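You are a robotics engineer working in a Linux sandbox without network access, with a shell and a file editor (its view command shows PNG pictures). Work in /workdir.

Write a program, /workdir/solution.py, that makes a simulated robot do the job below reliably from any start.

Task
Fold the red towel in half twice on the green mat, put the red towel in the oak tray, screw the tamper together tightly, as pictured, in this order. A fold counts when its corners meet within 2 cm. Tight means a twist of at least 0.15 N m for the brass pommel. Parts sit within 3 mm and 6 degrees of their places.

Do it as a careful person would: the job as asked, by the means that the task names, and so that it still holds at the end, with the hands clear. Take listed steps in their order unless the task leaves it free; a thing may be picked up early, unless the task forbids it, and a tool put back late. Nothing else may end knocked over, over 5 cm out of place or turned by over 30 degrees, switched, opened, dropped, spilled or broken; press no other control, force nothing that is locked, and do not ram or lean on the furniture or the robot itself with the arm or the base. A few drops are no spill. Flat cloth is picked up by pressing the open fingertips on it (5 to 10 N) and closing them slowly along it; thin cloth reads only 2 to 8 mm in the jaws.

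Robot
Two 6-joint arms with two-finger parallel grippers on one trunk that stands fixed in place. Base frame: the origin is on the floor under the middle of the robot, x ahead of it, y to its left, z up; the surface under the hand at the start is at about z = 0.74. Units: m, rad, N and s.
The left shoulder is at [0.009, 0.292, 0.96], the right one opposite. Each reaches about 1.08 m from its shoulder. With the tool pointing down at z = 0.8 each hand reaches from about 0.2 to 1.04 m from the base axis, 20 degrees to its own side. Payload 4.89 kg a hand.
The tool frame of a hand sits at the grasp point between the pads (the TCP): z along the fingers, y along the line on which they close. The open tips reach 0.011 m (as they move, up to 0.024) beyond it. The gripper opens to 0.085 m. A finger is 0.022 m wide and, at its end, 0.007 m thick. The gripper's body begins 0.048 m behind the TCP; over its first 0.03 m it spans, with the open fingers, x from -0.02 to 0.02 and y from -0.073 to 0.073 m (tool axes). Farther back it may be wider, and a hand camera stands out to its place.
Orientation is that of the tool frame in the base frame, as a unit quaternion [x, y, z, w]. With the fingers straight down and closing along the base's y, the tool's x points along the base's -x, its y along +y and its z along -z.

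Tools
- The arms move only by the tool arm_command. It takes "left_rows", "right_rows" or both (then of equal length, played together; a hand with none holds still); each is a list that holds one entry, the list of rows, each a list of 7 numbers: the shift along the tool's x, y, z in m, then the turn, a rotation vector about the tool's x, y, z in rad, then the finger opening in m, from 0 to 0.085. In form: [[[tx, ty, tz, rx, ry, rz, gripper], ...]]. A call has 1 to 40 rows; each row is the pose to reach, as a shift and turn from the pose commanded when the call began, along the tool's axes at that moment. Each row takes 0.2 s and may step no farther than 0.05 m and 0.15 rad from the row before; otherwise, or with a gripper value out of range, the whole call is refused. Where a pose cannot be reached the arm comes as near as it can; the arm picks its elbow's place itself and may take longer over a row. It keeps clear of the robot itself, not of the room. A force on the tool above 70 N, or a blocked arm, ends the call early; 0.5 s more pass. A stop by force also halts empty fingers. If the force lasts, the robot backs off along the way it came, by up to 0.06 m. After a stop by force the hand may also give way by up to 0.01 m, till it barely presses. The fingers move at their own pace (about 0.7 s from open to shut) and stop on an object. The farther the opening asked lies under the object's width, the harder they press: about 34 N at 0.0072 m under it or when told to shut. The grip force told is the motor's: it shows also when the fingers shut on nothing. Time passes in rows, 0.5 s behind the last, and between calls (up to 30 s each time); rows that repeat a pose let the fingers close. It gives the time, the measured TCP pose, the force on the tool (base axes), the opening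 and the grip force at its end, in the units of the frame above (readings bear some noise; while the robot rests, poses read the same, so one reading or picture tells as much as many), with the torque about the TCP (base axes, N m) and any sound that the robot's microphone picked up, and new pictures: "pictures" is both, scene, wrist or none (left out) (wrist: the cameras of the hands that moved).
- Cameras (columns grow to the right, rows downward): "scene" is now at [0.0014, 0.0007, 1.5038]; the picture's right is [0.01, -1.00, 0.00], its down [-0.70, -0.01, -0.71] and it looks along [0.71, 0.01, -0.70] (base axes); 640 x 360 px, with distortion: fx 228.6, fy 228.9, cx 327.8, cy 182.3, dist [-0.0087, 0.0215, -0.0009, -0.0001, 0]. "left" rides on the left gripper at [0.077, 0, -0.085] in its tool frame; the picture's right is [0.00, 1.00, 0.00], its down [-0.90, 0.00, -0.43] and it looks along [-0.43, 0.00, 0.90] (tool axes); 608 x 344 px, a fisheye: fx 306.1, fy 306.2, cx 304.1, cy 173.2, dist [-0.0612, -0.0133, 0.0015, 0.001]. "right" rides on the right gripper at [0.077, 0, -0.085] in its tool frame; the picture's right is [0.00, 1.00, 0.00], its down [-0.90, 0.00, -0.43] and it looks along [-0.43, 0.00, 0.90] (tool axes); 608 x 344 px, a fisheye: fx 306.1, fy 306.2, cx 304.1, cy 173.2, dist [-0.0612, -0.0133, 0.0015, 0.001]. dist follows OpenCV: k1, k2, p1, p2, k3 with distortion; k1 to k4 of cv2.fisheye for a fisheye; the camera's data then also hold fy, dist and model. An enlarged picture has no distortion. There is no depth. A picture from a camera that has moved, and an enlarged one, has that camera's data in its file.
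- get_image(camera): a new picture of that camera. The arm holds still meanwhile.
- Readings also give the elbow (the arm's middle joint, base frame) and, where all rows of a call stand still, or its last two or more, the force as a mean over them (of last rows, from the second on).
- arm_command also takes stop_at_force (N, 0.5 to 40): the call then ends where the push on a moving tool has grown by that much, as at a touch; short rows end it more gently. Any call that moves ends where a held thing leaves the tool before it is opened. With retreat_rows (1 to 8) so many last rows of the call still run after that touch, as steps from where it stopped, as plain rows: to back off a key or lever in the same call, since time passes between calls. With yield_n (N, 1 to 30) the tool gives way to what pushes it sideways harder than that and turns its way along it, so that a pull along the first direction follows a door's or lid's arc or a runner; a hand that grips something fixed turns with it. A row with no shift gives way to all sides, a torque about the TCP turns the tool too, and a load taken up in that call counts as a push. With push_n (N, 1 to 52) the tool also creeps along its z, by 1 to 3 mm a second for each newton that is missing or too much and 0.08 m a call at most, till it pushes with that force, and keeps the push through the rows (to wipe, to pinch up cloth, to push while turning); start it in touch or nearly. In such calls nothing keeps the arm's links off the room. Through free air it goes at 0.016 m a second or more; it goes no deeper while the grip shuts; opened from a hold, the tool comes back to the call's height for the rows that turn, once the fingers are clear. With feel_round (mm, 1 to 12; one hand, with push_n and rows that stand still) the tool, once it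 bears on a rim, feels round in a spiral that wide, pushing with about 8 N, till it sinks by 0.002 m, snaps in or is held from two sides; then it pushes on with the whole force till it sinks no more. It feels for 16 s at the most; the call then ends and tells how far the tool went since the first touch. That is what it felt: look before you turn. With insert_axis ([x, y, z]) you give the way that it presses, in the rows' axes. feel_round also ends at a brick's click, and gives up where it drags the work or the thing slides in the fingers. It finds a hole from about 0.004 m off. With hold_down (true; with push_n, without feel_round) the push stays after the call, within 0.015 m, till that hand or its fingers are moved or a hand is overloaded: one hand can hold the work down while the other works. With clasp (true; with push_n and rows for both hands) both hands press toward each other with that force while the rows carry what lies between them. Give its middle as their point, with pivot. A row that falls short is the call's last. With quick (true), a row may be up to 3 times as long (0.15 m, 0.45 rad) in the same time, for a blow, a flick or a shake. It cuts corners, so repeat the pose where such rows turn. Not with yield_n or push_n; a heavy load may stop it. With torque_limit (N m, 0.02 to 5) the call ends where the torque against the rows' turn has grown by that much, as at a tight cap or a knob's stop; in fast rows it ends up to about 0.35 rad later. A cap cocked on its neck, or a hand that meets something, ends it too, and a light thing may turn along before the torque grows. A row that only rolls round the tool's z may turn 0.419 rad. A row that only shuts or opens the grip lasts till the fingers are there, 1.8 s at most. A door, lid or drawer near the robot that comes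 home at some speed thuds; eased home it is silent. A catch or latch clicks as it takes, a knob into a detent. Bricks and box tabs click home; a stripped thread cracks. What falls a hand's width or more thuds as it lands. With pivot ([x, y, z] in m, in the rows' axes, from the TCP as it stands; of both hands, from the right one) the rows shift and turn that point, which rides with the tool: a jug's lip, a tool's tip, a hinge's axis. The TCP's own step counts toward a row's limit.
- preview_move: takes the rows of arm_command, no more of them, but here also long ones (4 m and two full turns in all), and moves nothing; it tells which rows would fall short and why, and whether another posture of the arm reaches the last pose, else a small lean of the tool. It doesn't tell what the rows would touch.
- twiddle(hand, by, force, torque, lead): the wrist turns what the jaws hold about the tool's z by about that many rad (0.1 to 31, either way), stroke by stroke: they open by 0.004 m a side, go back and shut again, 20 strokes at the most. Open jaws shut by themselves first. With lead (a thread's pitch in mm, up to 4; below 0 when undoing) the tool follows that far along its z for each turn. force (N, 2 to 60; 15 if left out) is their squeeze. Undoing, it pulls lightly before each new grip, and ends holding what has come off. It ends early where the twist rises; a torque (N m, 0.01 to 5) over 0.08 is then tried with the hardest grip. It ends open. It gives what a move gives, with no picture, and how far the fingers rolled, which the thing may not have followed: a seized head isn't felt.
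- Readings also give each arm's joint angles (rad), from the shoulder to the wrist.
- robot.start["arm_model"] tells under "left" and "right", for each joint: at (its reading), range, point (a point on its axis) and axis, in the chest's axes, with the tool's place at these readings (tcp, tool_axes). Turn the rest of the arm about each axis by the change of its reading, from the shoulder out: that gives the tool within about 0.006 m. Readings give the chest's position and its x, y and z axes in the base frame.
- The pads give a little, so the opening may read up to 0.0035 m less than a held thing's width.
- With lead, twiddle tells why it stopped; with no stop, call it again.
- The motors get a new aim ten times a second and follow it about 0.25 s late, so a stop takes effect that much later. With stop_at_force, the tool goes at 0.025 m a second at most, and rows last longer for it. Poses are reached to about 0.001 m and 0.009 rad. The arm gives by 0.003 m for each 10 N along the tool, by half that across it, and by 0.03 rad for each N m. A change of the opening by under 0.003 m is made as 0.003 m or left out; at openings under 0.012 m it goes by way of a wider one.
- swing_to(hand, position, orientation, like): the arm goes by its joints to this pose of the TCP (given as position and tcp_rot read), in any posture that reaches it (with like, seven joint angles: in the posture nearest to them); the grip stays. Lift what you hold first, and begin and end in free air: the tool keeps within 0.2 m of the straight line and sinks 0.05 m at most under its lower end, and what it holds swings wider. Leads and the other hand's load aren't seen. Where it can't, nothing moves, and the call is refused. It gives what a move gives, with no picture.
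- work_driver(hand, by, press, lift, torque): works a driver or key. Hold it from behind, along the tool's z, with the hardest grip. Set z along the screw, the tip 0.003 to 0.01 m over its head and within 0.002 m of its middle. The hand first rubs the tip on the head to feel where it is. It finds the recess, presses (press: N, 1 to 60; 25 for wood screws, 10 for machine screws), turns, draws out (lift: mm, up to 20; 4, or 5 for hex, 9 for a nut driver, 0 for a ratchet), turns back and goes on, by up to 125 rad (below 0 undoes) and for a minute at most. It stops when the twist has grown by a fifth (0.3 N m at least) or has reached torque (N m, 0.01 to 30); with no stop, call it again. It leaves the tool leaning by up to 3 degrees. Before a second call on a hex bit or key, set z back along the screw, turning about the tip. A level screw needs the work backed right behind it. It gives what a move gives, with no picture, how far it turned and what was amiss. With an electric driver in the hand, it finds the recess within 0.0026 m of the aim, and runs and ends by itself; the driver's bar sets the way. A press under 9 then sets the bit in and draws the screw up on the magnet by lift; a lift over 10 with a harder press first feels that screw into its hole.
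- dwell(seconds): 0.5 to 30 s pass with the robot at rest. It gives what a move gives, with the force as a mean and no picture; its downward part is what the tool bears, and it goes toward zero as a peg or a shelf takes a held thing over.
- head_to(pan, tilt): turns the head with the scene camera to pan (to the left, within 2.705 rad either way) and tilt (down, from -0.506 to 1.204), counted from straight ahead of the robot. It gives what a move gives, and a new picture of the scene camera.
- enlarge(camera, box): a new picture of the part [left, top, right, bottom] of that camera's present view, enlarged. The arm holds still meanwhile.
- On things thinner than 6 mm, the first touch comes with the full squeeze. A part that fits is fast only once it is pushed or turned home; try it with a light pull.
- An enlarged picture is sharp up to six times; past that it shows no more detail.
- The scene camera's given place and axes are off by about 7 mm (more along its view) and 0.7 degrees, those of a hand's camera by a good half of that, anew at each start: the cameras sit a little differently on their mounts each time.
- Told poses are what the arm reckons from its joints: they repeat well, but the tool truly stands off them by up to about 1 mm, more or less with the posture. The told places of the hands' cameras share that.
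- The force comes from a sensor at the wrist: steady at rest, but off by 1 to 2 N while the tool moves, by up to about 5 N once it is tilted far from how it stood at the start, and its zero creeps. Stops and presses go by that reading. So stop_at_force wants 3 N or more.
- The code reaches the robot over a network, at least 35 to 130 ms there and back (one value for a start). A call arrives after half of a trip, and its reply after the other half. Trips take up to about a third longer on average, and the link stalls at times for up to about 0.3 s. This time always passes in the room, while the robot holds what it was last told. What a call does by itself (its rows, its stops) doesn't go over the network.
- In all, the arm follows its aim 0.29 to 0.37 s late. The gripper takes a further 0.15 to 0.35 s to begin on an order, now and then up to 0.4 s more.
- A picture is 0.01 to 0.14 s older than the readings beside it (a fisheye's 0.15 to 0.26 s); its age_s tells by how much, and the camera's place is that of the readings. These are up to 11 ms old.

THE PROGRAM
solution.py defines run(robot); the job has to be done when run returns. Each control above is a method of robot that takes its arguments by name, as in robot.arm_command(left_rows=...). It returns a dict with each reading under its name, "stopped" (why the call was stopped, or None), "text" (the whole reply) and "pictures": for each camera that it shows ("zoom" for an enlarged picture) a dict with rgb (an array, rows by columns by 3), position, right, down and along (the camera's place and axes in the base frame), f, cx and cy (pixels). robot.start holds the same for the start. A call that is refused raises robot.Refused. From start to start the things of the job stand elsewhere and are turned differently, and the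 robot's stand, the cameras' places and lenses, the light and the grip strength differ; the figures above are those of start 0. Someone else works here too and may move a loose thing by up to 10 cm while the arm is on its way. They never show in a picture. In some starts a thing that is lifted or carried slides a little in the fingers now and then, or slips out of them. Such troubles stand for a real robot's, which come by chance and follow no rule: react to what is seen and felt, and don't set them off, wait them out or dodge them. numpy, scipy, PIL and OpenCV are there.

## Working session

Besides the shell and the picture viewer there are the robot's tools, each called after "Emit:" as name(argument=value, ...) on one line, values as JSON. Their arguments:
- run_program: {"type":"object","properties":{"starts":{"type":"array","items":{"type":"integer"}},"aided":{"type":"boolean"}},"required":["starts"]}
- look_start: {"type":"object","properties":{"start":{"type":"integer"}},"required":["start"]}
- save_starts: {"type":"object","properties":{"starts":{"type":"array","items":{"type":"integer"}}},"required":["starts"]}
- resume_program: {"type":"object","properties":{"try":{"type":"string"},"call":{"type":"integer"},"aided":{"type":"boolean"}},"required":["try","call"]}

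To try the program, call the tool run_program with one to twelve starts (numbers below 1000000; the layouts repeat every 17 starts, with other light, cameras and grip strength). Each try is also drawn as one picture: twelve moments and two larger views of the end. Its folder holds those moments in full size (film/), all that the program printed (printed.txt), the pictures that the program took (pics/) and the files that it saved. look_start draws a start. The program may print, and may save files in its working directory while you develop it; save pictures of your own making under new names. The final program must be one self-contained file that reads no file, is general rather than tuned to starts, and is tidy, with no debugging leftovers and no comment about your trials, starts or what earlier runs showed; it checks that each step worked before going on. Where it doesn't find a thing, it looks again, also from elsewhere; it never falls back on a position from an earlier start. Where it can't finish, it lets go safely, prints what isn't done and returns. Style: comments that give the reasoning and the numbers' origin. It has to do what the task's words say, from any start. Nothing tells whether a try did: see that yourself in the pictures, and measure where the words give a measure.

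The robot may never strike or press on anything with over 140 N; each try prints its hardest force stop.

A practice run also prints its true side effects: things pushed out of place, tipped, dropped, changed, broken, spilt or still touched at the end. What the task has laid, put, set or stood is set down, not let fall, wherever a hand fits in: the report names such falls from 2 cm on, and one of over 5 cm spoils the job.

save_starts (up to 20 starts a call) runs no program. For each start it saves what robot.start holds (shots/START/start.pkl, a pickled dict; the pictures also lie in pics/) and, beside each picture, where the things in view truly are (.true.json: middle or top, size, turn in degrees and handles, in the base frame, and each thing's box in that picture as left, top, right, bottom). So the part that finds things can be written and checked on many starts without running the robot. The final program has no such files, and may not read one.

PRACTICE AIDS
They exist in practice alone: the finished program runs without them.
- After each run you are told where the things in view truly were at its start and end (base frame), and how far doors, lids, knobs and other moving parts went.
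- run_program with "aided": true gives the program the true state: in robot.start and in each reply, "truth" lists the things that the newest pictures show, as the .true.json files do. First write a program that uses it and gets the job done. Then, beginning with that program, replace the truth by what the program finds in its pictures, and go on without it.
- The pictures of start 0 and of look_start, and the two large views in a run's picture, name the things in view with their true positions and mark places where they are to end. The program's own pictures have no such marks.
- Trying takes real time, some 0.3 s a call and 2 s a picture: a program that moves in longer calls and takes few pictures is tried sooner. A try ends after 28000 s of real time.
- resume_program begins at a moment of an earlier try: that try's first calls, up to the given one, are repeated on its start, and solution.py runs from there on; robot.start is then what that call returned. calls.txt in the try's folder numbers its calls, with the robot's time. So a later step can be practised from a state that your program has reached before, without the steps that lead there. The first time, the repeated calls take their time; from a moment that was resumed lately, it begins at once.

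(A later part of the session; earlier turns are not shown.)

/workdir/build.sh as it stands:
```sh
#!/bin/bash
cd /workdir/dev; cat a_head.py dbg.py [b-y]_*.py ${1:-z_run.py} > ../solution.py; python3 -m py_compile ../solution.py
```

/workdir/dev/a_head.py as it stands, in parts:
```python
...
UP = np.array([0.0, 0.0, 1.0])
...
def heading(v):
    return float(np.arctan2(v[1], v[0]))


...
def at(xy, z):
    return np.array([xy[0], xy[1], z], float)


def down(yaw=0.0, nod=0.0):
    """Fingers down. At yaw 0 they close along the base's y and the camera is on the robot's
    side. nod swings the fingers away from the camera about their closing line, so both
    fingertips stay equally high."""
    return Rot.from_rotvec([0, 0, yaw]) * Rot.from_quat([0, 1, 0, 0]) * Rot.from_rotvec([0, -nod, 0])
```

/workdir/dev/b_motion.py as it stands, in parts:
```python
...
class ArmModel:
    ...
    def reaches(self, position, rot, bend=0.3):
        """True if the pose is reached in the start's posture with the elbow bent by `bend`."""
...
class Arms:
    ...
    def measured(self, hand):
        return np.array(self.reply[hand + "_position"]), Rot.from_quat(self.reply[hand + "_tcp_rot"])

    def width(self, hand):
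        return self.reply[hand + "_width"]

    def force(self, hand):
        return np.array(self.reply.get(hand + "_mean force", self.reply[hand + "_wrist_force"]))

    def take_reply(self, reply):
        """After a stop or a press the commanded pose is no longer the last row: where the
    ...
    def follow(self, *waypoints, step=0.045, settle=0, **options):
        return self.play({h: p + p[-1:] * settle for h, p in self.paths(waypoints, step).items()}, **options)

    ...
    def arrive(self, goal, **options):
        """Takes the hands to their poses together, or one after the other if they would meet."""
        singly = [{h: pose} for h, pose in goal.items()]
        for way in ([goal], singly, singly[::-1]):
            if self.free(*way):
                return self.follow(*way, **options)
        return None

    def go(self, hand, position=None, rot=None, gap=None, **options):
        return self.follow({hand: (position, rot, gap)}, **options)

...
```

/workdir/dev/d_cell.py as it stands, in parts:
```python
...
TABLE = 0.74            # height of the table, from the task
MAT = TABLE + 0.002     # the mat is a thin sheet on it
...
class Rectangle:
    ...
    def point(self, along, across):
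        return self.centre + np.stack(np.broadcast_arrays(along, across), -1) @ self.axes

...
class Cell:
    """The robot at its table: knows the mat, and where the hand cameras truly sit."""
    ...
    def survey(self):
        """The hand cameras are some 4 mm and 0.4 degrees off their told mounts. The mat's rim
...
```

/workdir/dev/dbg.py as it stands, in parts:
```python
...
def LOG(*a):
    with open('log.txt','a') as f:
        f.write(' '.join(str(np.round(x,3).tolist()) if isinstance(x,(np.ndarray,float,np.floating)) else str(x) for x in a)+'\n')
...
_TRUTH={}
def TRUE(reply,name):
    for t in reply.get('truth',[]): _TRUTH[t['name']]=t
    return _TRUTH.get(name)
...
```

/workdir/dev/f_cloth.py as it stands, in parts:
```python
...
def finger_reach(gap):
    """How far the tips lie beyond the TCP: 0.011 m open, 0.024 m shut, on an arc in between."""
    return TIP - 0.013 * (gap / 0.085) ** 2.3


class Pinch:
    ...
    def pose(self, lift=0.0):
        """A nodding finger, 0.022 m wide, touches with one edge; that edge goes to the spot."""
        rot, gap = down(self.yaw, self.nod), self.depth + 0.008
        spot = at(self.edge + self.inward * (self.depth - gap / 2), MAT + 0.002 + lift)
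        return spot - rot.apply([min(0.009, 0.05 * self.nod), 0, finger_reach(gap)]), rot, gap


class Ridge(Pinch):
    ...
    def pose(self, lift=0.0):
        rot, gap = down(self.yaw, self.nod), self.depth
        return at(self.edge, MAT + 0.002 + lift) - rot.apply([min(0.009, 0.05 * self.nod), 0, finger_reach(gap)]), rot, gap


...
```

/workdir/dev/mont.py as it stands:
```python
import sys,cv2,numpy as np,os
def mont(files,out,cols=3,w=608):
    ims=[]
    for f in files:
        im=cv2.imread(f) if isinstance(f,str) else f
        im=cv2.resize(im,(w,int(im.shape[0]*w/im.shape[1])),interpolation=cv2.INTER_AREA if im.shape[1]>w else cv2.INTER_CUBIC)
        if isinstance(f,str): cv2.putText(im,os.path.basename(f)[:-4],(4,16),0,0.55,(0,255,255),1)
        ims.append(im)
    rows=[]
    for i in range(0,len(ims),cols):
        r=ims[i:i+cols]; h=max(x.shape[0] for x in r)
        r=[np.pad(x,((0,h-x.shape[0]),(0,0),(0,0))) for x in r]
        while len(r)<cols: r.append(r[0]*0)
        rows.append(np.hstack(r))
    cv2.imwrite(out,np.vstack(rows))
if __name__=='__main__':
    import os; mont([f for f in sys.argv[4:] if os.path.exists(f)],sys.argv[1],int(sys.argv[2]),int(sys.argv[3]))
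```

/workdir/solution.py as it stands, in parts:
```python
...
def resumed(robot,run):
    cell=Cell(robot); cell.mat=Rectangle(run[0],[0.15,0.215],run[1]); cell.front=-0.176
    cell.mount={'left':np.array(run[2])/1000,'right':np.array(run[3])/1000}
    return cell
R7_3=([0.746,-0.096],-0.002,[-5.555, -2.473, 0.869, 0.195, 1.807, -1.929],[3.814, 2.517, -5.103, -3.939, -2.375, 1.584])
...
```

View /tmp/m.png

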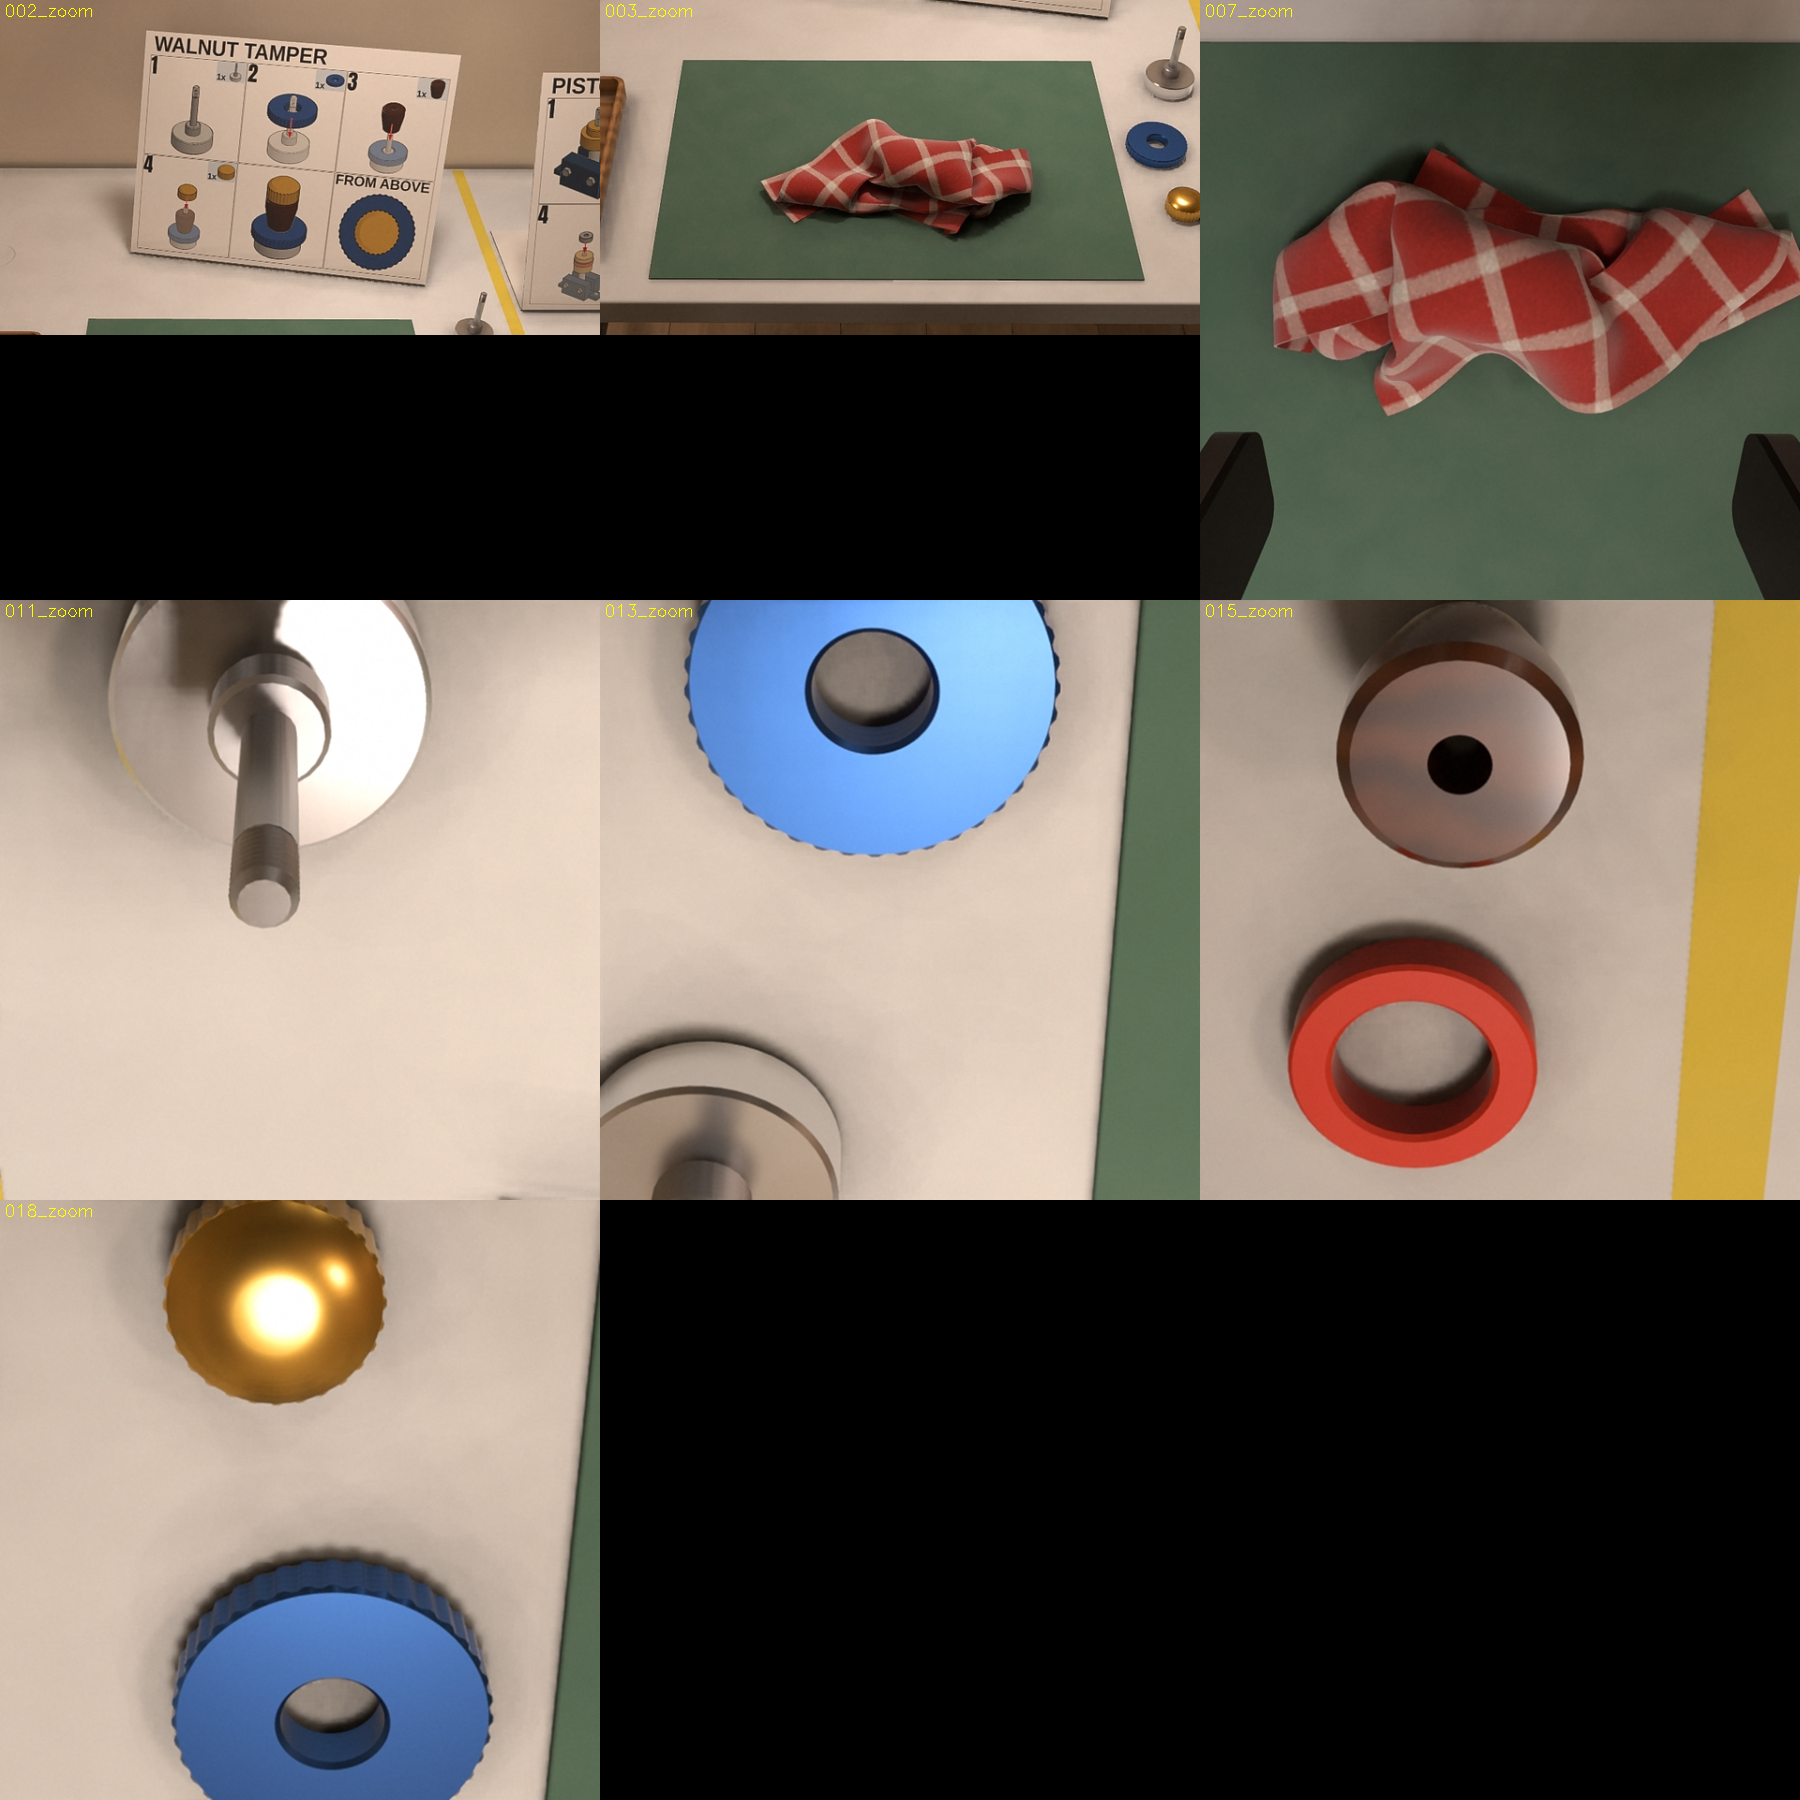

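```bash
cd /workdir; cat > dev/exp7.txt <<'EOF'

NAMES=dict(disc='tamping disc',collar='blue levelling collar',grip='walnut tamper grip',pommel='brass pommel')
def ST(arms,tag,*names):
    r=arms.reply; TRUE(r,'x')
    LOG(f"[{r['clock']:.0f}s/{_time.time()-_T0:.0f}]",tag,np.array(r['right_position'])*1000,'w',arms.width('right')*1000,'F',np.round(arms.force('right'),1),'T',np.array(r['right_torque']),
        *[x for n in names for x in (n,_TRUTH[NAMES[n]]['centre'],_TRUTH[NAMES[n]]['yaw'],_TRUTH[NAMES[n]]['tilt'])],'STOP '+str(r['stopped'])[:200] if r['stopped'] else '')
def dump(cell):
    arms=cell.arms; t=TRUE(arms.reply,'red towel'); p=np.array(t['centre']); tr=cell.mat.point(0,0.335)
    arms.arrive({'left':arms.pose('left',at(p,0.9),np.pi/2*-1,0.085),'right':arms.pose('right',at(cell.mat.point(-0.1,-0.3),1.0),0,0.085)})
    arms.go('left',*arms.pose('left',at(p,0.77),-np.pi/2,0.085)); arms.go('left',gap=0,settle=4)
    arms.follow({'left':arms.pose('left',at(p,1.0),-np.pi/2,0)},{'left':arms.pose('left',at(tr,1.0),0,0)},{'left':arms.pose('left',at(tr,0.82),0,0)})
    arms.go('left',gap=0.06,settle=3); arms.go('left',*arms.pose('left',at(tr-[0.05,0],1.0),0,0.085),settle=1,pictures='wrist')
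def overview(cell):
    arms=cell.arms
    for a,c,h in ((-0.12,-0.29,0.25),(0.06,-0.23,0.25)):
        arms.go('right',*arms.pose('right',at(cell.mat.point(a,c),TABLE+h),0,0.085),settle=2,pictures='wrist'); TRUE(arms.reply,'x')
GEO=dict(disc=(0.008,0.040,0.074),collar=(0.058,0.002,0.010),grip=(0.034,0.016,0.036),pommel=(0.034,0.003,0.018))
def grasp_pose(name,xy,foot,yaw,nod=0,lift=0,gap=None):
    w,low,_=GEO[name]; rot=down(yaw,nod)
    return at(xy,foot+low+lift+0.011*np.sin(nod))-rot.apply([0,0,finger_reach(w)]),rot,gap
def fetch(cell,name,to):
    arms=cell.arms; xy=np.array(_TRUTH[NAMES[name]]['centre'][:2]); w=GEO[name][0]; op=min(w+0.018,0.085)
    yaw=heading(xy-arms.model['right'].points[0][:2])
    for nod in np.arange(0,0.9,0.05):
        if all(arms.model['right'].reaches(*grasp_pose(name,xy,TABLE,yaw,nod,l)[:2]) for l in (0,0.1)): break
    LOG('fetch',name,xy,yaw,nod)
    arms.go('right',*grasp_pose(name,xy,TABLE,yaw,nod,0.1,0.085),settle=2,pictures='wrist'); ST(arms,'hover',name)
    xy=np.array(_TRUTH[NAMES[name]]['centre'][:2])
    arms.go('right',*grasp_pose(name,xy,TABLE,yaw,nod,0.05,op))
    arms.go('right',*grasp_pose(name,xy,TABLE,yaw,nod,0,op),step=0.02,settle=1)
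    arms.go('right',gap=0,settle=3,pictures='wrist'); ST(arms,'gripped',name)
    arms.follow({'right':grasp_pose(name,xy,TABLE,yaw,nod,0.05)},{'right':grasp_pose(name,to,MAT,0,nod,0.05)},{'right':grasp_pose(name,to,MAT,0,nod,0.008)},step=0.03,settle=1,pictures='wrist'); ST(arms,'carried',name)
    arms.go('right',*grasp_pose(name,to,MAT,0,nod,-0.006),step=0.002,stop_at_force=4); ST(arms,'set')
    arms.go('right',gap=op,settle=2)
    arms.go('right',*grasp_pose(name,to,MAT,0,0,0.06,op),settle=2,pictures='wrist'); ST(arms,'above',name)
def centre(cell,name,xy):
    arms=cell.arms; w=GEO[name][0]; op=min(w+0.018,0.085); N=[];D=[]
    for yaw in (np.pi/2,0):
        arms.go('right',*grasp_pose(name,xy,MAT,yaw,0,0.001,op),settle=2)
        arms.go('right',gap=0,settle=3); ST(arms,'centre')
        pos,rot=arms.measured('right'); n=rot.apply([0,1,0])[:2]; N.append(n); D.append(n@(pos+rot.apply([0,0,0.015]))[:2])
        if yaw: arms.go('right',gap=op,settle=2)
    p=np.linalg.solve(N,D); LOG('  centred',p*1000,xy*1000)
    return p
def run(robot):
    cell=Cell(robot); arms=cell.arms; TRUE(robot.start,'x'); cell.survey(); dump(cell); overview(cell)
    site=cell.mat.point(-0.06,-0.03); stage=cell.mat.point(-0.06,-0.16)
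    fetch(cell,'disc',site); stud=centre(cell,'disc',site)
    arms.go('right',gap=0.04,settle=2); arms.go('right',arms.pos['right']+0.08*UP,gap=0.085,settle=2,pictures='wrist'); ST(arms,'disc placed','disc')
    for name in ('collar','grip','pommel'):
        fetch(cell,name,stage); p=centre(cell,name,stage)
        off=(arms.measured('right')[0]+arms.measured('right')[1].apply([0,0,0.015]))[:2]-p
        arms.go('right',settle=1,pictures='wrist')
        arms.follow({'right':grasp_pose(name,stage,MAT,0,0,0.1)},{'right':grasp_pose(name,stud+off,MAT,0,0,0.1)},step=0.03,settle=2,pictures='wrist'); ST(arms,'over',name,'disc')
        arms.go('right',*grasp_pose(name,stud+off,MAT,0,0,0.079),step=0.01,settle=2); ST(arms,'near')
        LOG('   err',(arms.measured('right')[0][:2]-stud-off)*1000,(arms.measured('right')[1]*down(0).inv()).as_rotvec()*1000)
        arms.go('right',*grasp_pose(name,stud+off,MAT,0,0,0.005),step=0.003,stop_at_force=4,pictures='wrist'); ST(arms,'in',name,'disc')
        LOG('   foot at',(arms.measured('right')[0][2]-grasp_pose(name,stud,MAT,0)[0][2])*1000)
        if name=='pommel': break
        arms.go('right',gap=GEO[name][0]+0.014,settle=2); arms.go('right',at(arms.pos['right'],MAT+0.13),gap=0.085,settle=2,pictures='wrist'); ST(arms,'left it',name,'disc')
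    for i in range(3):
        r=robot.twiddle(hand='right',by=12,force=15,torque=0.05,lead=1.25); arms.take_reply(r); LOG(r['text'][:600])
        arms.gap['right']=arms.width('right'); arms.go('right',pictures='wrist'); ST(arms,'twiddled','pommel','disc')
EOF
cd dev; cat x_common.txt exp7.txt > zz.txt; cd ..; ./build.sh zz.txt
```

```text
(no output)
```

Emit:
run_program(starts=[3], aided=true)

```text
start 3: the program ran to its end; ended at 306 s after 88 calls; force stops 0; side effects: none; picture: runs/040_start3/film.png
truly, at the start (base frame, m): red towel middle [0.783, -0.088, 0.763], its own corners [[0.728, -0.098, 0.743], [0.813, -0.185, 0.749], [0.817, -0.104, 0.795], [0.804, 0.027, 0.743]], 25% lying open; green mat top [0.745, -0.095, 0.742], turned -90.0 degrees; towel tray top [0.723, 0.239, 0.746], turned -91.0 degrees; tamping disc middle [1.057, -0.33, 0.777], turned -48.0 degrees; blue levelling collar middle [0.655, -0.357, 0.745], turned 100.0 degrees; walnut tamper grip middle [0.827, -0.474, 0.758], turned -178.0 degrees; brass pommel middle [0.758, -0.362, 0.749], turned -57.0 degrees; new seal middle [0.675, -0.503, 0.745], turned -90.0 degrees; brass crown disc middle [0.655, -0.581, 0.745], turned -90.0 degrees; knurled nut middle [0.655, -0.653, 0.748], turned -90.0 degrees; cracked seal middle [0.76, -0.503, 0.745], turned -90.0 degrees; oak tray middle [0.723, 0.239, 0.754], turned -91.0 degrees; yellow tray middle [0.72, -0.76, 0.751], turned -90.0 degrees
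truly, at the end (base frame, m): red towel middle [0.749, 0.251, 0.768], its own corners [[0.754, 0.227, 0.747], [0.812, 0.305, 0.751], [0.81, 0.185, 0.755], [0.668, 0.296, 0.747]], 24% lying open; green mat top [0.745, -0.095, 0.742], turned -90.0 degrees; towel tray top [0.723, 0.239, 0.746], turned -91.0 degrees; tamping disc middle [0.686, -0.125, 0.779], turned -112.0 degrees; blue levelling collar middle [0.686, -0.125, 0.762], turned 36.0 degrees; walnut tamper grip middle [0.686, -0.125, 0.785], turned 125.0 degrees; brass pommel middle [0.686, -0.125, 0.812], turned -118.0 degrees; oak tray middle [0.723, 0.239, 0.754], turned -91.0 degrees; leaflet middle [1.039, -0.028, 0.873], turned -91.0 degrees; new seal middle [0.675, -0.503, 0.745], turned -90.0 degrees; cracked seal middle [0.76, -0.503, 0.745], turned -90.0 degrees
```

```bash
cd /workdir; cut -c1-420 runs/040_start3/log.txt | sed 's/\.0\([],]\)/\1/g'; cat runs/040_start3/printed.txt
```

```text
rim [147, 76, 141, 139, 150, 160] [0.243, 0.556, 1.143]
mat [0.746, -0.096] [0.299, 0.43] -0.002 front -0.176 true {'name': 'green mat', 'top': [0.745, -0.095, 0.742], 'size': [0.424, 0.294], 'yaw': -90.0}
mount [-5.585, -2.376, 0.963, 0.386, 1.608, -2.25] [3.852, 2.636, -5.15, -3.587, -2.61, 1.564]
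fetch disc [1.057, -0.33] 0.09 0.4
[36s/64] hover [1047.2, -330.1, 906.5] w 85.2 F [0.8, 0.5, 0.8] T [-0.05, -0.03, -0.01] disc [1.057, -0.33, 0.777] -48.0 0 
[41s/68] gripped [1047.8, -330.1, 806.9] w 8.0 F [0.5, 0.3, 1.4] T [-0.06, 0.14, 0.01] disc [1.057, -0.329, 0.777] -49.0 0 
[46s/73] carried [676.4, -125.4, 816.4] w 8.0 F [-0.1, 0.6, -1.8] T [-0.09, 0.06, -0.01] disc [0.686, -0.125, 0.787] -54.0 0 
[48s/75] set [676.4, -125.6, 808.5] w 8.0 F [0.5, 0.8, -1.6] T [-0.11, 0.03, -0.02] STOP stopped in row 8 (right hand): the force on the tool changed by as much as was asked; the commanded pose now lies on the row's line, as far along as the tool got
[52s/78] above [685.6, -126, 866.1] w 26.4 F [-0.4, 0.3, -0.4] T [-0.02, 0.02, -0.02] disc [0.686, -0.125, 0.779] -54.0 0 
[57s/81] centre [685.7, -126, 807.1] w 8.0 F [-0, 0.4, -0.1] T [-0.07, 0.06, 0] 
[64s/86] centre [685.7, -125.8, 807.1] w 8.0 F [0.1, 1.4, 0.3] T [-0.02, 0.01, -0.01] 
  centred [685.721, -125.83] [685.747, -125.653]
[68s/89] disc placed [685.3, -125.6, 887.3] w 84.8 F [-0.5, 0.3, -0.2] T [0.02, -0.09, -0.01] disc [0.685, -0.125, 0.779] -54.0 0 
fetch collar [0.655, -0.357] 0.105 0.0
[70s/92] hover [655.1, -357.5, 861] w 84.8 F [0.5, 0.2, -0.4] T [-0.13, 0.11, -0.01] collar [0.655, -0.357, 0.745] 100.0 0 
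[75s/96] gripped [655, -357.1, 760.4] w 57.6 F [0.1, 0.8, 0.4] T [-0.15, -0.02, 0] collar [0.655, -0.357, 0.745] 101.0 0 
[78s/99] carried [685.1, -255.5, 770.6] w 57.6 F [0.3, 0.4, -0.4] T [-0.04, 0.04, 0.01] collar [0.685, -0.255, 0.755] 94.0 0 
[80s/100] set [685.5, -255.7, 762.6] w 57.6 F [0.5, 0.9, 0] T [-0.12, 0.06, 0.01] STOP stopped in row 8 (right hand): the force on the tool changed by as much as was asked; the commanded pose now lies on the row's line, as far along as the tool got
[83s/103] above [685.4, -255.7, 822.6] w 76.0 F [-0, 0.6, -0.2] T [-0.1, 0.07, -0.02] collar [0.685, -0.255, 0.747] 94.0 0 
[88s/107] centre [685.6, -255.7, 763.6] w 56.4 F [-0.2, 0.8, 0.2] T [-0.09, 0.02, 0] 
[95s/112] centre [685.4, -255.7, 763.7] w 57.6 F [0.2, 0.5, 0.4] T [-0.04, 0.01, -0.02] 
  centred [685.536, -255.669] [685.532, -255.652]
[100s/116] over [685.2, -126.1, 862.7] w 57.6 F [0.4, 0.9, -0.9] T [-0.05, 0.05, 0] collar [0.685, -0.126, 0.846] 94.0 0 disc [0.685, -0.125, 0.779] -54.0 0 
[101s/118] near [685, -126.3, 841.5] w 57.6 F [0.2, 0.6, -1] T [-0.08, 0.03, 0.02] 
   err [-0.585, -0.469] [2, 0, 4]
[106s/123] in [685.5, -126.2, 778.9] w 57.6 F [0.1, 0.9, 0.7] T [-0.12, 0, 0] collar [0.686, -0.126, 0.762] 94.0 0 disc [0.685, -0.125, 0.779] -54.0 0 STOP stopped in row 23 (right hand): the force on the tool changed by as much as was asked; the commanded pose now lies on the row's line, as far along as the tool got
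   foot at 16.297
[110s/126] left it [685.3, -126, 872] w 84.8 F [-0.2, 0.6, -0.2] T [-0.05, 0.05, 0.01] collar [0.686, -0.126, 0.762] 94.0 0 disc [0.685, -0.125, 0.779] -54.0 0 
fetch grip [0.827, -0.474] -0.07 0.0
[113s/128] hover [827.1, -474.2, 878] w 84.8 F [0.3, 0.5, -0.1] T [-0.1, 0.03, -0.01] grip [0.827, -0.474, 0.758] -178.0 0 
[118s/132] gripped [827.2, -473.7, 778.2] w 32.8 F [-0, 0.5, 0.3] T [-0.06, -0.04, 0.01] grip [0.827, -0.473, 0.758] -179.0 0 
[121s/135] carried [685.6, -255.5, 787.8] w 32.8 F [-0.1, 0.8, -0.2] T [-0.1, 0, 0.02] grip [0.685, -0.255, 0.768] -175.0 0 
[123s/137] set [685.5, -255.6, 780.4] w 32.8 F [0.1, 0.7, 1.2] T [-0.07, 0.01, 0.01] STOP stopped in row 7 (right hand): the force on the tool changed by as much as was asked; the commanded pose now lies on the row's line, as far along as the tool got
[127s/139] above [685.6, -255.5, 840.1] w 52.4 F [0, 0.6, -0.3] T [-0.07, 0.08, 0] grip [0.685, -0.255, 0.76] -176.0 0 
[132s/143] centre [685.6, -255.6, 781.6] w 33.7 F [-0.3, 0.4, 0.2] T [-0.05, 0, 0.01] 
[140s/148] centre [685.5, -255.6, 781.7] w 32.8 F [0.3, 0.6, -0.3] T [0, 0.04, 0] 
  centred [685.6, -255.63] [685.532, -255.652]
[144s/153] over [685.4, -125.3, 880.7] w 32.8 F [0.1, 1.1, -0.4] T [-0.07, 0.02, 0] grip [0.686, -0.125, 0.859] -176.0 0 disc [0.685, -0.125, 0.779] -54.0 0 
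[146s/154] near [685.2, -125.4, 859.6] w 32.8 F [-0.1, 0.7, 0] T [-0.1, -0.01, 0.01] 
   err [-0.421, 0.43] [-2, 0, 2]
[150s/159] in [685.5, -125.3, 806.5] w 32.8 F [0.3, 0.9, 0.8] T [-0.11, -0.01, 0.01] grip [0.686, -0.125, 0.785] -177.0 0 disc [0.685, -0.125, 0.779] -54.0 0 STOP stopped in row 21 (right hand): the force on the tool changed by as much as was asked; the commanded pose now lies on the row's line, as far along as the tool got
   foot at 26.08
[154s/163] left it [685.3, -125.4, 872.2] w 85.2 F [-0.4, 0.6, -0.5] T [-0.08, -0.02, -0.01] grip [0.686, -0.125, 0.785] -177.0 0 disc [0.685, -0.125, 0.779] -54.0 0 
fetch pommel [0.758, -0.362] 0.083 0.0
[156s/165] hover [757.9, -362.3, 865.1] w 85.2 F [0.2, 0.3, -0.5] T [-0.12, -0.01, 0] pommel [0.758, -0.362, 0.749] -57.0 0 
[161s/170] gripped [758.6, -362.5, 765.3] w 33.7 F [-0.4, 0.8, -0.3] T [-0.06, -0.06, 0.02] pommel [0.758, -0.362, 0.749] -57.0 0 
[164s/175] carried [685.7, -256.4, 775.4] w 33.7 F [-0.4, 0.9, -1.5] T [-0.1, -0.05, 0.01] pommel [0.686, -0.256, 0.759] -62.0 0 
[166s/177] set [685.8, -256.2, 767.2] w 33.7 F [0.5, 0.7, 0.3] T [-0.06, 0.04, 0.01] STOP stopped in row 7 (right hand): the force on the tool changed by as much as was asked; the commanded pose now lies on the row's line, as far along as the tool got
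[170s/179] above [685.1, -255.4, 827.5] w 52.0 F [-0.5, 0.9, -0.6] T [-0.12, 0, -0.01] pommel [0.686, -0.256, 0.751] -62.0 0 
[175s/182] centre [685.7, -255.4, 768.6] w 33.2 F [0.3, 0.9, -0.1] T [-0.09, -0.02, 0.01] 
[182s/187] centre [685.5, -255.6, 768.5] w 33.7 F [-0.2, 0.8, -0.4] T [-0.11, -0.04, 0] 
  centred [685.785, -255.57] [685.532, -255.652]
[186s/191] over [684.8, -125.6, 867.4] w 33.7 F [-0.4, 0.8, -2] T [-0.06, -0.08, 0] pommel [0.685, -0.125, 0.85] -62.0 0 disc [0.685, -0.125, 0.779] -54.0 0 
[188s/193] near [685.4, -125.8, 846.4] w 33.7 F [-0.2, 0.9, -1.5] T [-0.1, -0.07, 0.02] 
   err [-0.006, 0.03] [2, 2, 2]
[189s/195] in [685.4, -125.9, 833.2] w 33.7 F [-1, 1, 0.2] T [-0.13, -0.07, 0.01] pommel [0.685, -0.125, 0.816] -62.0 0 disc [0.685, -0.125, 0.779] -54.0 0 STOP stopped in row 7 (right hand): the force on the tool changed by as much as was asked; the commanded pose now lies on the row's line, as far along as the tool got
   foot at 65.78
clock: 247.0
left_position: [0.696, 0.2393, 0.9996]
left_tcp_rot: [0.002, 1, -0.002, -0.001]
left_wrist_force: [0, -0.2, 0.4]
left_mean force: [-0.11, -0.36, 0.51]
left_torque: [0.03, 0, 0.01]
left_width: 0.0852
left_grip_force: 0.1
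left_joint angles: [0.072, 0.414, 0, 1.436, 1.848, 1.567, 0.068]
left_elbow: [0.23, 0.4009, 1.3489]
right_position: [0.6849, -0.1248, 0.832]
right_tcp_rot: [-0.285, 0.959, 0.006, 0.001]
right_wrist_force: [0, 0.5, -0.5]
right_mean force: [-0.14, 0.58, -0.51]
right_torque: [-0.06, 0.01, 0]
right_width: 0.0508
right_grip_force: 0.0
right_joint angles: [0.
[248s/248] twiddled [684.9, -124.8, 832] w 50.8 F [-0.1, 0.5, -0.4] T [-0.03, 0.04, 0] pommel [0.685, -0.124, 0.813] -30.0 0 disc [0.685, -0.124, 0.779] -63.0 0 
clock: 290.4
left_position: [0.696, 0.2393, 0.9996]
left_tcp_rot: [0.002, 1, -0.002, -0.001]
left_wrist_force: [0.2, 0.1, 0.5]
left_mean force: [-0.03, -0.35, 0.58]
left_torque: [-0.01, 0.02, 0.01]
left_width: 0.0852
left_grip_force: 0.1
left_joint angles: [0.072, 0.414, 0, 1.436, 1.848, 1.567, 0.068]
left_elbow: [0.23, 0.4009, 1.3489]
right_position: [0.6861, -0.1253, 0.8315]
right_tcp_rot: [-0.138, 0.99, 0.013, -0.004]
right_wrist_force: [-0.6, 0.6, -0.2]
right_mean force: [-0.62, 0.56, -0.1]
right_torque: [-0.06, -0.08, -0.01]
right_width: 0.0503
right_grip_force: 0.0
right_joint angles
[291s/306] twiddled [686.1, -125.3, 831.5] w 50.3 F [-0.6, 0.7, -0] T [-0.1, -0.07, -0.01] pommel [0.687, -0.125, 0.812] -108.0 0 disc [0.687, -0.125, 0.779] -103.0 0 
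clock: 304.6
left_position: [0.696, 0.2393, 0.9996]
left_tcp_rot: [0.002, 1, -0.002, -0.001]
left_wrist_force: [-0.1, -0.4, 0.6]
left_mean force: [-0.02, -0.35, 0.55]
left_torque: [0.06, -0.01, 0.01]
left_width: 0.0852
left_grip_force: 0.0
left_joint angles: [0.072, 0.414, 0, 1.436, 1.848, 1.567, 0.068]
left_elbow: [0.23, 0.4009, 1.3489]
right_position: [0.6869, -0.1256, 0.8318]
right_tcp_rot: [-0.06, 0.998, 0.013, -0.008]
right_wrist_force: [-0.3, 1.1, -0.3]
right_mean force: [-0.38, 1, -0.47]
right_torque: [-0.15, -0.05, -0.01]
right_width: 0.0512
right_grip_force: 0.1
right_joint angl
[306s/320] twiddled [686.8, -125.6, 831.8] w 51.2 F [-0.4, 1.1, -0.4] T [-0.14, -0.02, 0] pommel [0.686, -0.125, 0.812] -118.0 0 disc [0.686, -0.125, 0.779] -112.0 0 
```

```bash
cd /workdir; tail -12 runs/040_start3/calls.txt | cut -c1-400; ls runs/040_start3/pics | grep png | tr '\n' ' '; python3 dev/mont.py /tmp/m.png 3 608 $(ls runs/040_start3/pics/*right.png | tail -n +5 | head -24)
```

```text
77 179.8 s arm_command
78 181.7 s arm_command
79 182.8 s arm_command
80 185.8 s arm_command
81 187.5 s arm_command
82 189.4 s arm_command
83 247.0 s twiddle
84 247.9 s arm_command
85 290.4 s twiddle
86 291.3 s arm_command
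87 304.6 s twiddle
88 305.5 s arm_command
000_left.png 000_right.png 000_scene.png 001_left.png 001_right.png 003_left.png 003_right.png 004_left.png 004_right.png 014_left.png 015_right.png 016_right.png 018_right.png 022_right.png 023_right.png 027_right.png 037_right.png 039_right.png 042_right.png 044_right.png 048_right.png 056_right.png 057_right.png 060_right.png 063_right.png 064_right.png 068_right.png 069_right.png 073_right.png 081_right.png 082_right.png 085_right.png 087_right.png 089_right.png 092_right.png 093_right.png 097_right.png 104_right.png 105_right.png 108_right.png 111_right.png 114_right.png 116_right.png 
```

View /tmp/m.png

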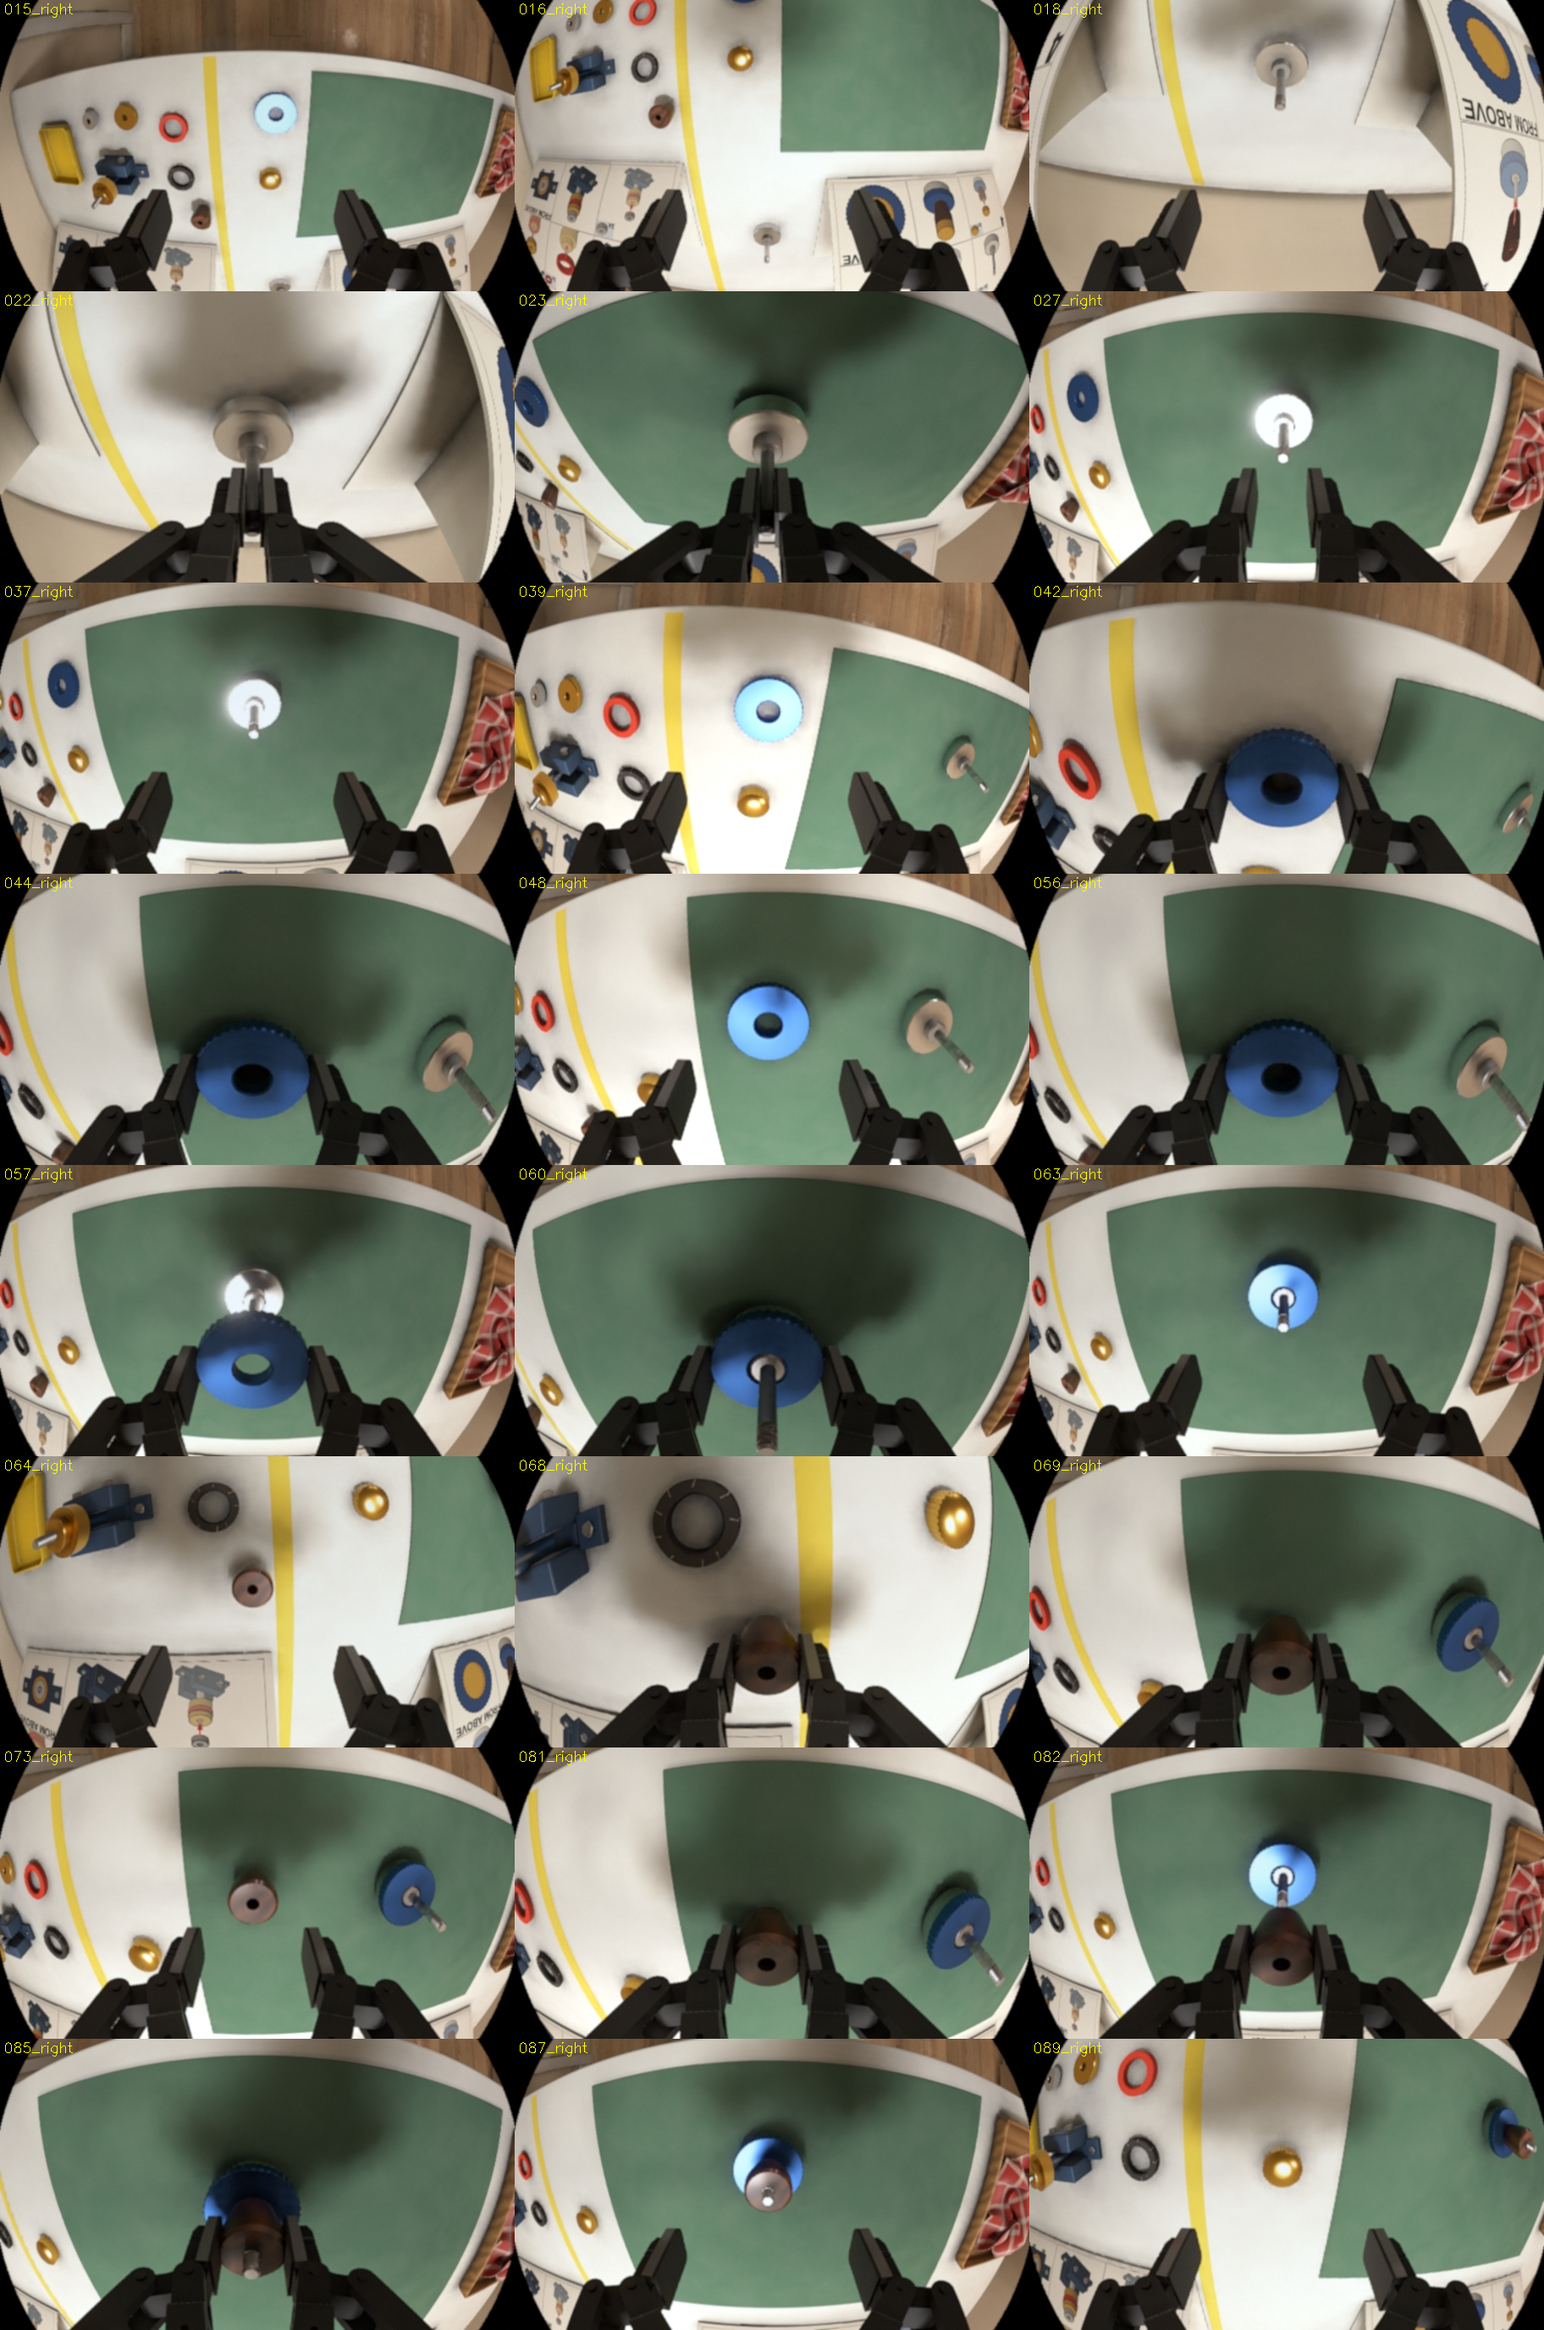

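```bash
cd /workdir; python3 - <<'EOF'
s=open('dev/exp7.txt').read()
open('dev/exp7_lib.txt','w').write(s[:s.index('def run(robot)')])
EOF
cat > dev/exp8.txt <<'EOF'
def tail(r): return ' | '.join(l for l in r['text'].split('\n') if not l.startswith(('left','right','clock','chest','head')))[:300]
def roll(arms,by,step=0.3,gap=None,settle=1,**o):
    n=int(np.ceil(abs(by)/step)); p,R=arms.pos['right'],arms.rot['right']; g=arms.gap['right'] if gap is None else gap
    rows=[[0,0,0,0,0,by*k/n,g] for k in list(range(1,n+1))+[n]*settle]
    r=arms.robot.arm_command(right_rows=[rows],**o); arms.gap['right']=g
    arms.rot['right']=R*Rot.from_rotvec([0,0,by]); return arms.take_reply(r)
def S2(arms,tag):
    r=arms.reply; TRUE(r,'x'); P,D=_TRUTH['brass pommel'],_TRUTH['tamping disc']
    LOG(f"[{r['clock']:.0f}]",tag,np.array(r['right_position'])*1000,'j6',r['right_joint angles'][-1],'w',arms.width('right')*1000,'Fz',arms.force('right')[2],'Tz',r['right_torque'][2],'pom',P['centre'][2],P['yaw'],'disc',D['centre'][:2],D['yaw'],'rel',(P['yaw']-D['yaw'])%360,str(r['stopped'])[:90])
def run(robot):
    cell=resumed(robot,R7_3) if 'arm_model' in robot.start else None
    arms=cell.arms; arms.gap['right']=0; S2(arms,'begin')
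    for stroke in range(5):
        for k in range(2):
            r=roll(arms,2.0 if stroke else 1.0,push_n=5,torque_limit=0.06,pictures='wrist'); S2(arms,'roll')
            if r['stopped']: break
        if r['stopped']: LOG(tail(r)); break
        arms.go('right',gap=0.046,settle=2); roll(arms,-4.0,0.4); arms.go('right',gap=0,settle=2)
    arms.go('right',gap=0.046,settle=2); roll(arms,-2.0,0.4); arms.go('right',gap=0,settle=2,pictures='wrist'); S2(arms,'regrip')
    roll(arms,0.001,settle=8,push_n=25,pictures='wrist'); S2(arms,'pushed')
    for k in range(14):
        r=roll(arms,0.06,step=0.03,settle=2,push_n=25,pictures='wrist'); S2(arms,'creep')
        if abs(r['right_torque'][2])>0.3: break
    for k in range(10):
        r=roll(arms,-0.04,step=0.02,settle=2,push_n=25,pictures='wrist'); S2(arms,'undo')
EOF
cd dev; cat x_common.txt exp7_lib.txt exp8.txt > zz.txt; cd ..; ./build.sh zz.txt
```

```text
(no output)
```

Emit:
resume_program(try="runs/040_start3", call=82, aided=true)

```text
start 3: the program ran to its end; ended at 275 s after 45 calls; force stops 0; side effects: tp grip is still touched; tp top is still touched; picture: runs/041_start3/film.png
truly, at the start (base frame, m): red towel middle [0.783, -0.088, 0.763], its own corners [[0.728, -0.098, 0.743], [0.813, -0.185, 0.749], [0.817, -0.104, 0.795], [0.804, 0.027, 0.743]], 25% lying open; green mat top [0.745, -0.095, 0.742], turned -90.0 degrees; towel tray top [0.723, 0.239, 0.746], turned -91.0 degrees; tamping disc middle [1.057, -0.33, 0.777], turned -48.0 degrees; blue levelling collar middle [0.655, -0.357, 0.745], turned 100.0 degrees; walnut tamper grip middle [0.827, -0.474, 0.758], turned -178.0 degrees; brass pommel middle [0.758, -0.362, 0.749], turned -57.0 degrees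; new seal middle [0.675, -0.503, 0.745], turned -90.0 degrees; brass crown disc middle [0.655, -0.581, 0.745], turned -90.0 degrees; knurled nut middle [0.655, -0.653, 0.748], turned -90.0 degrees; cracked seal middle [0.76, -0.503, 0.745], turned -90.0 degrees; oak tray middle [0.723, 0.239, 0.754], turned -91.0 degrees; yellow tray middle [0.72, -0.76, 0.751], turned -90.0 degrees
truly, at the end (base frame, m): red towel middle [0.749, 0.251, 0.768], its own corners [[0.754, 0.227, 0.747], [0.812, 0.305, 0.751], [0.81, 0.185, 0.755], [0.668, 0.296, 0.747]], 24% lying open; green mat top [0.745, -0.095, 0.742], turned -90.0 degrees; towel tray top [0.723, 0.239, 0.746], turned -91.0 degrees; blue levelling collar middle [0.687, -0.125, 0.762], turned 92.0 degrees; walnut tamper grip middle [0.687, -0.124, 0.785], turned 131.0 degrees; brass pommel middle [0.687, -0.124, 0.813], turned -123.0 degrees; oak tray middle [0.723, 0.239, 0.754], turned -91.0 degrees; leaflet middle [1.039, -0.028, 0.873], turned -91.0 degrees; new seal middle [0.675, -0.503, 0.745], turned -90.0 degrees; cracked seal middle [0.76, -0.503, 0.745], turned -90.0 degrees
```

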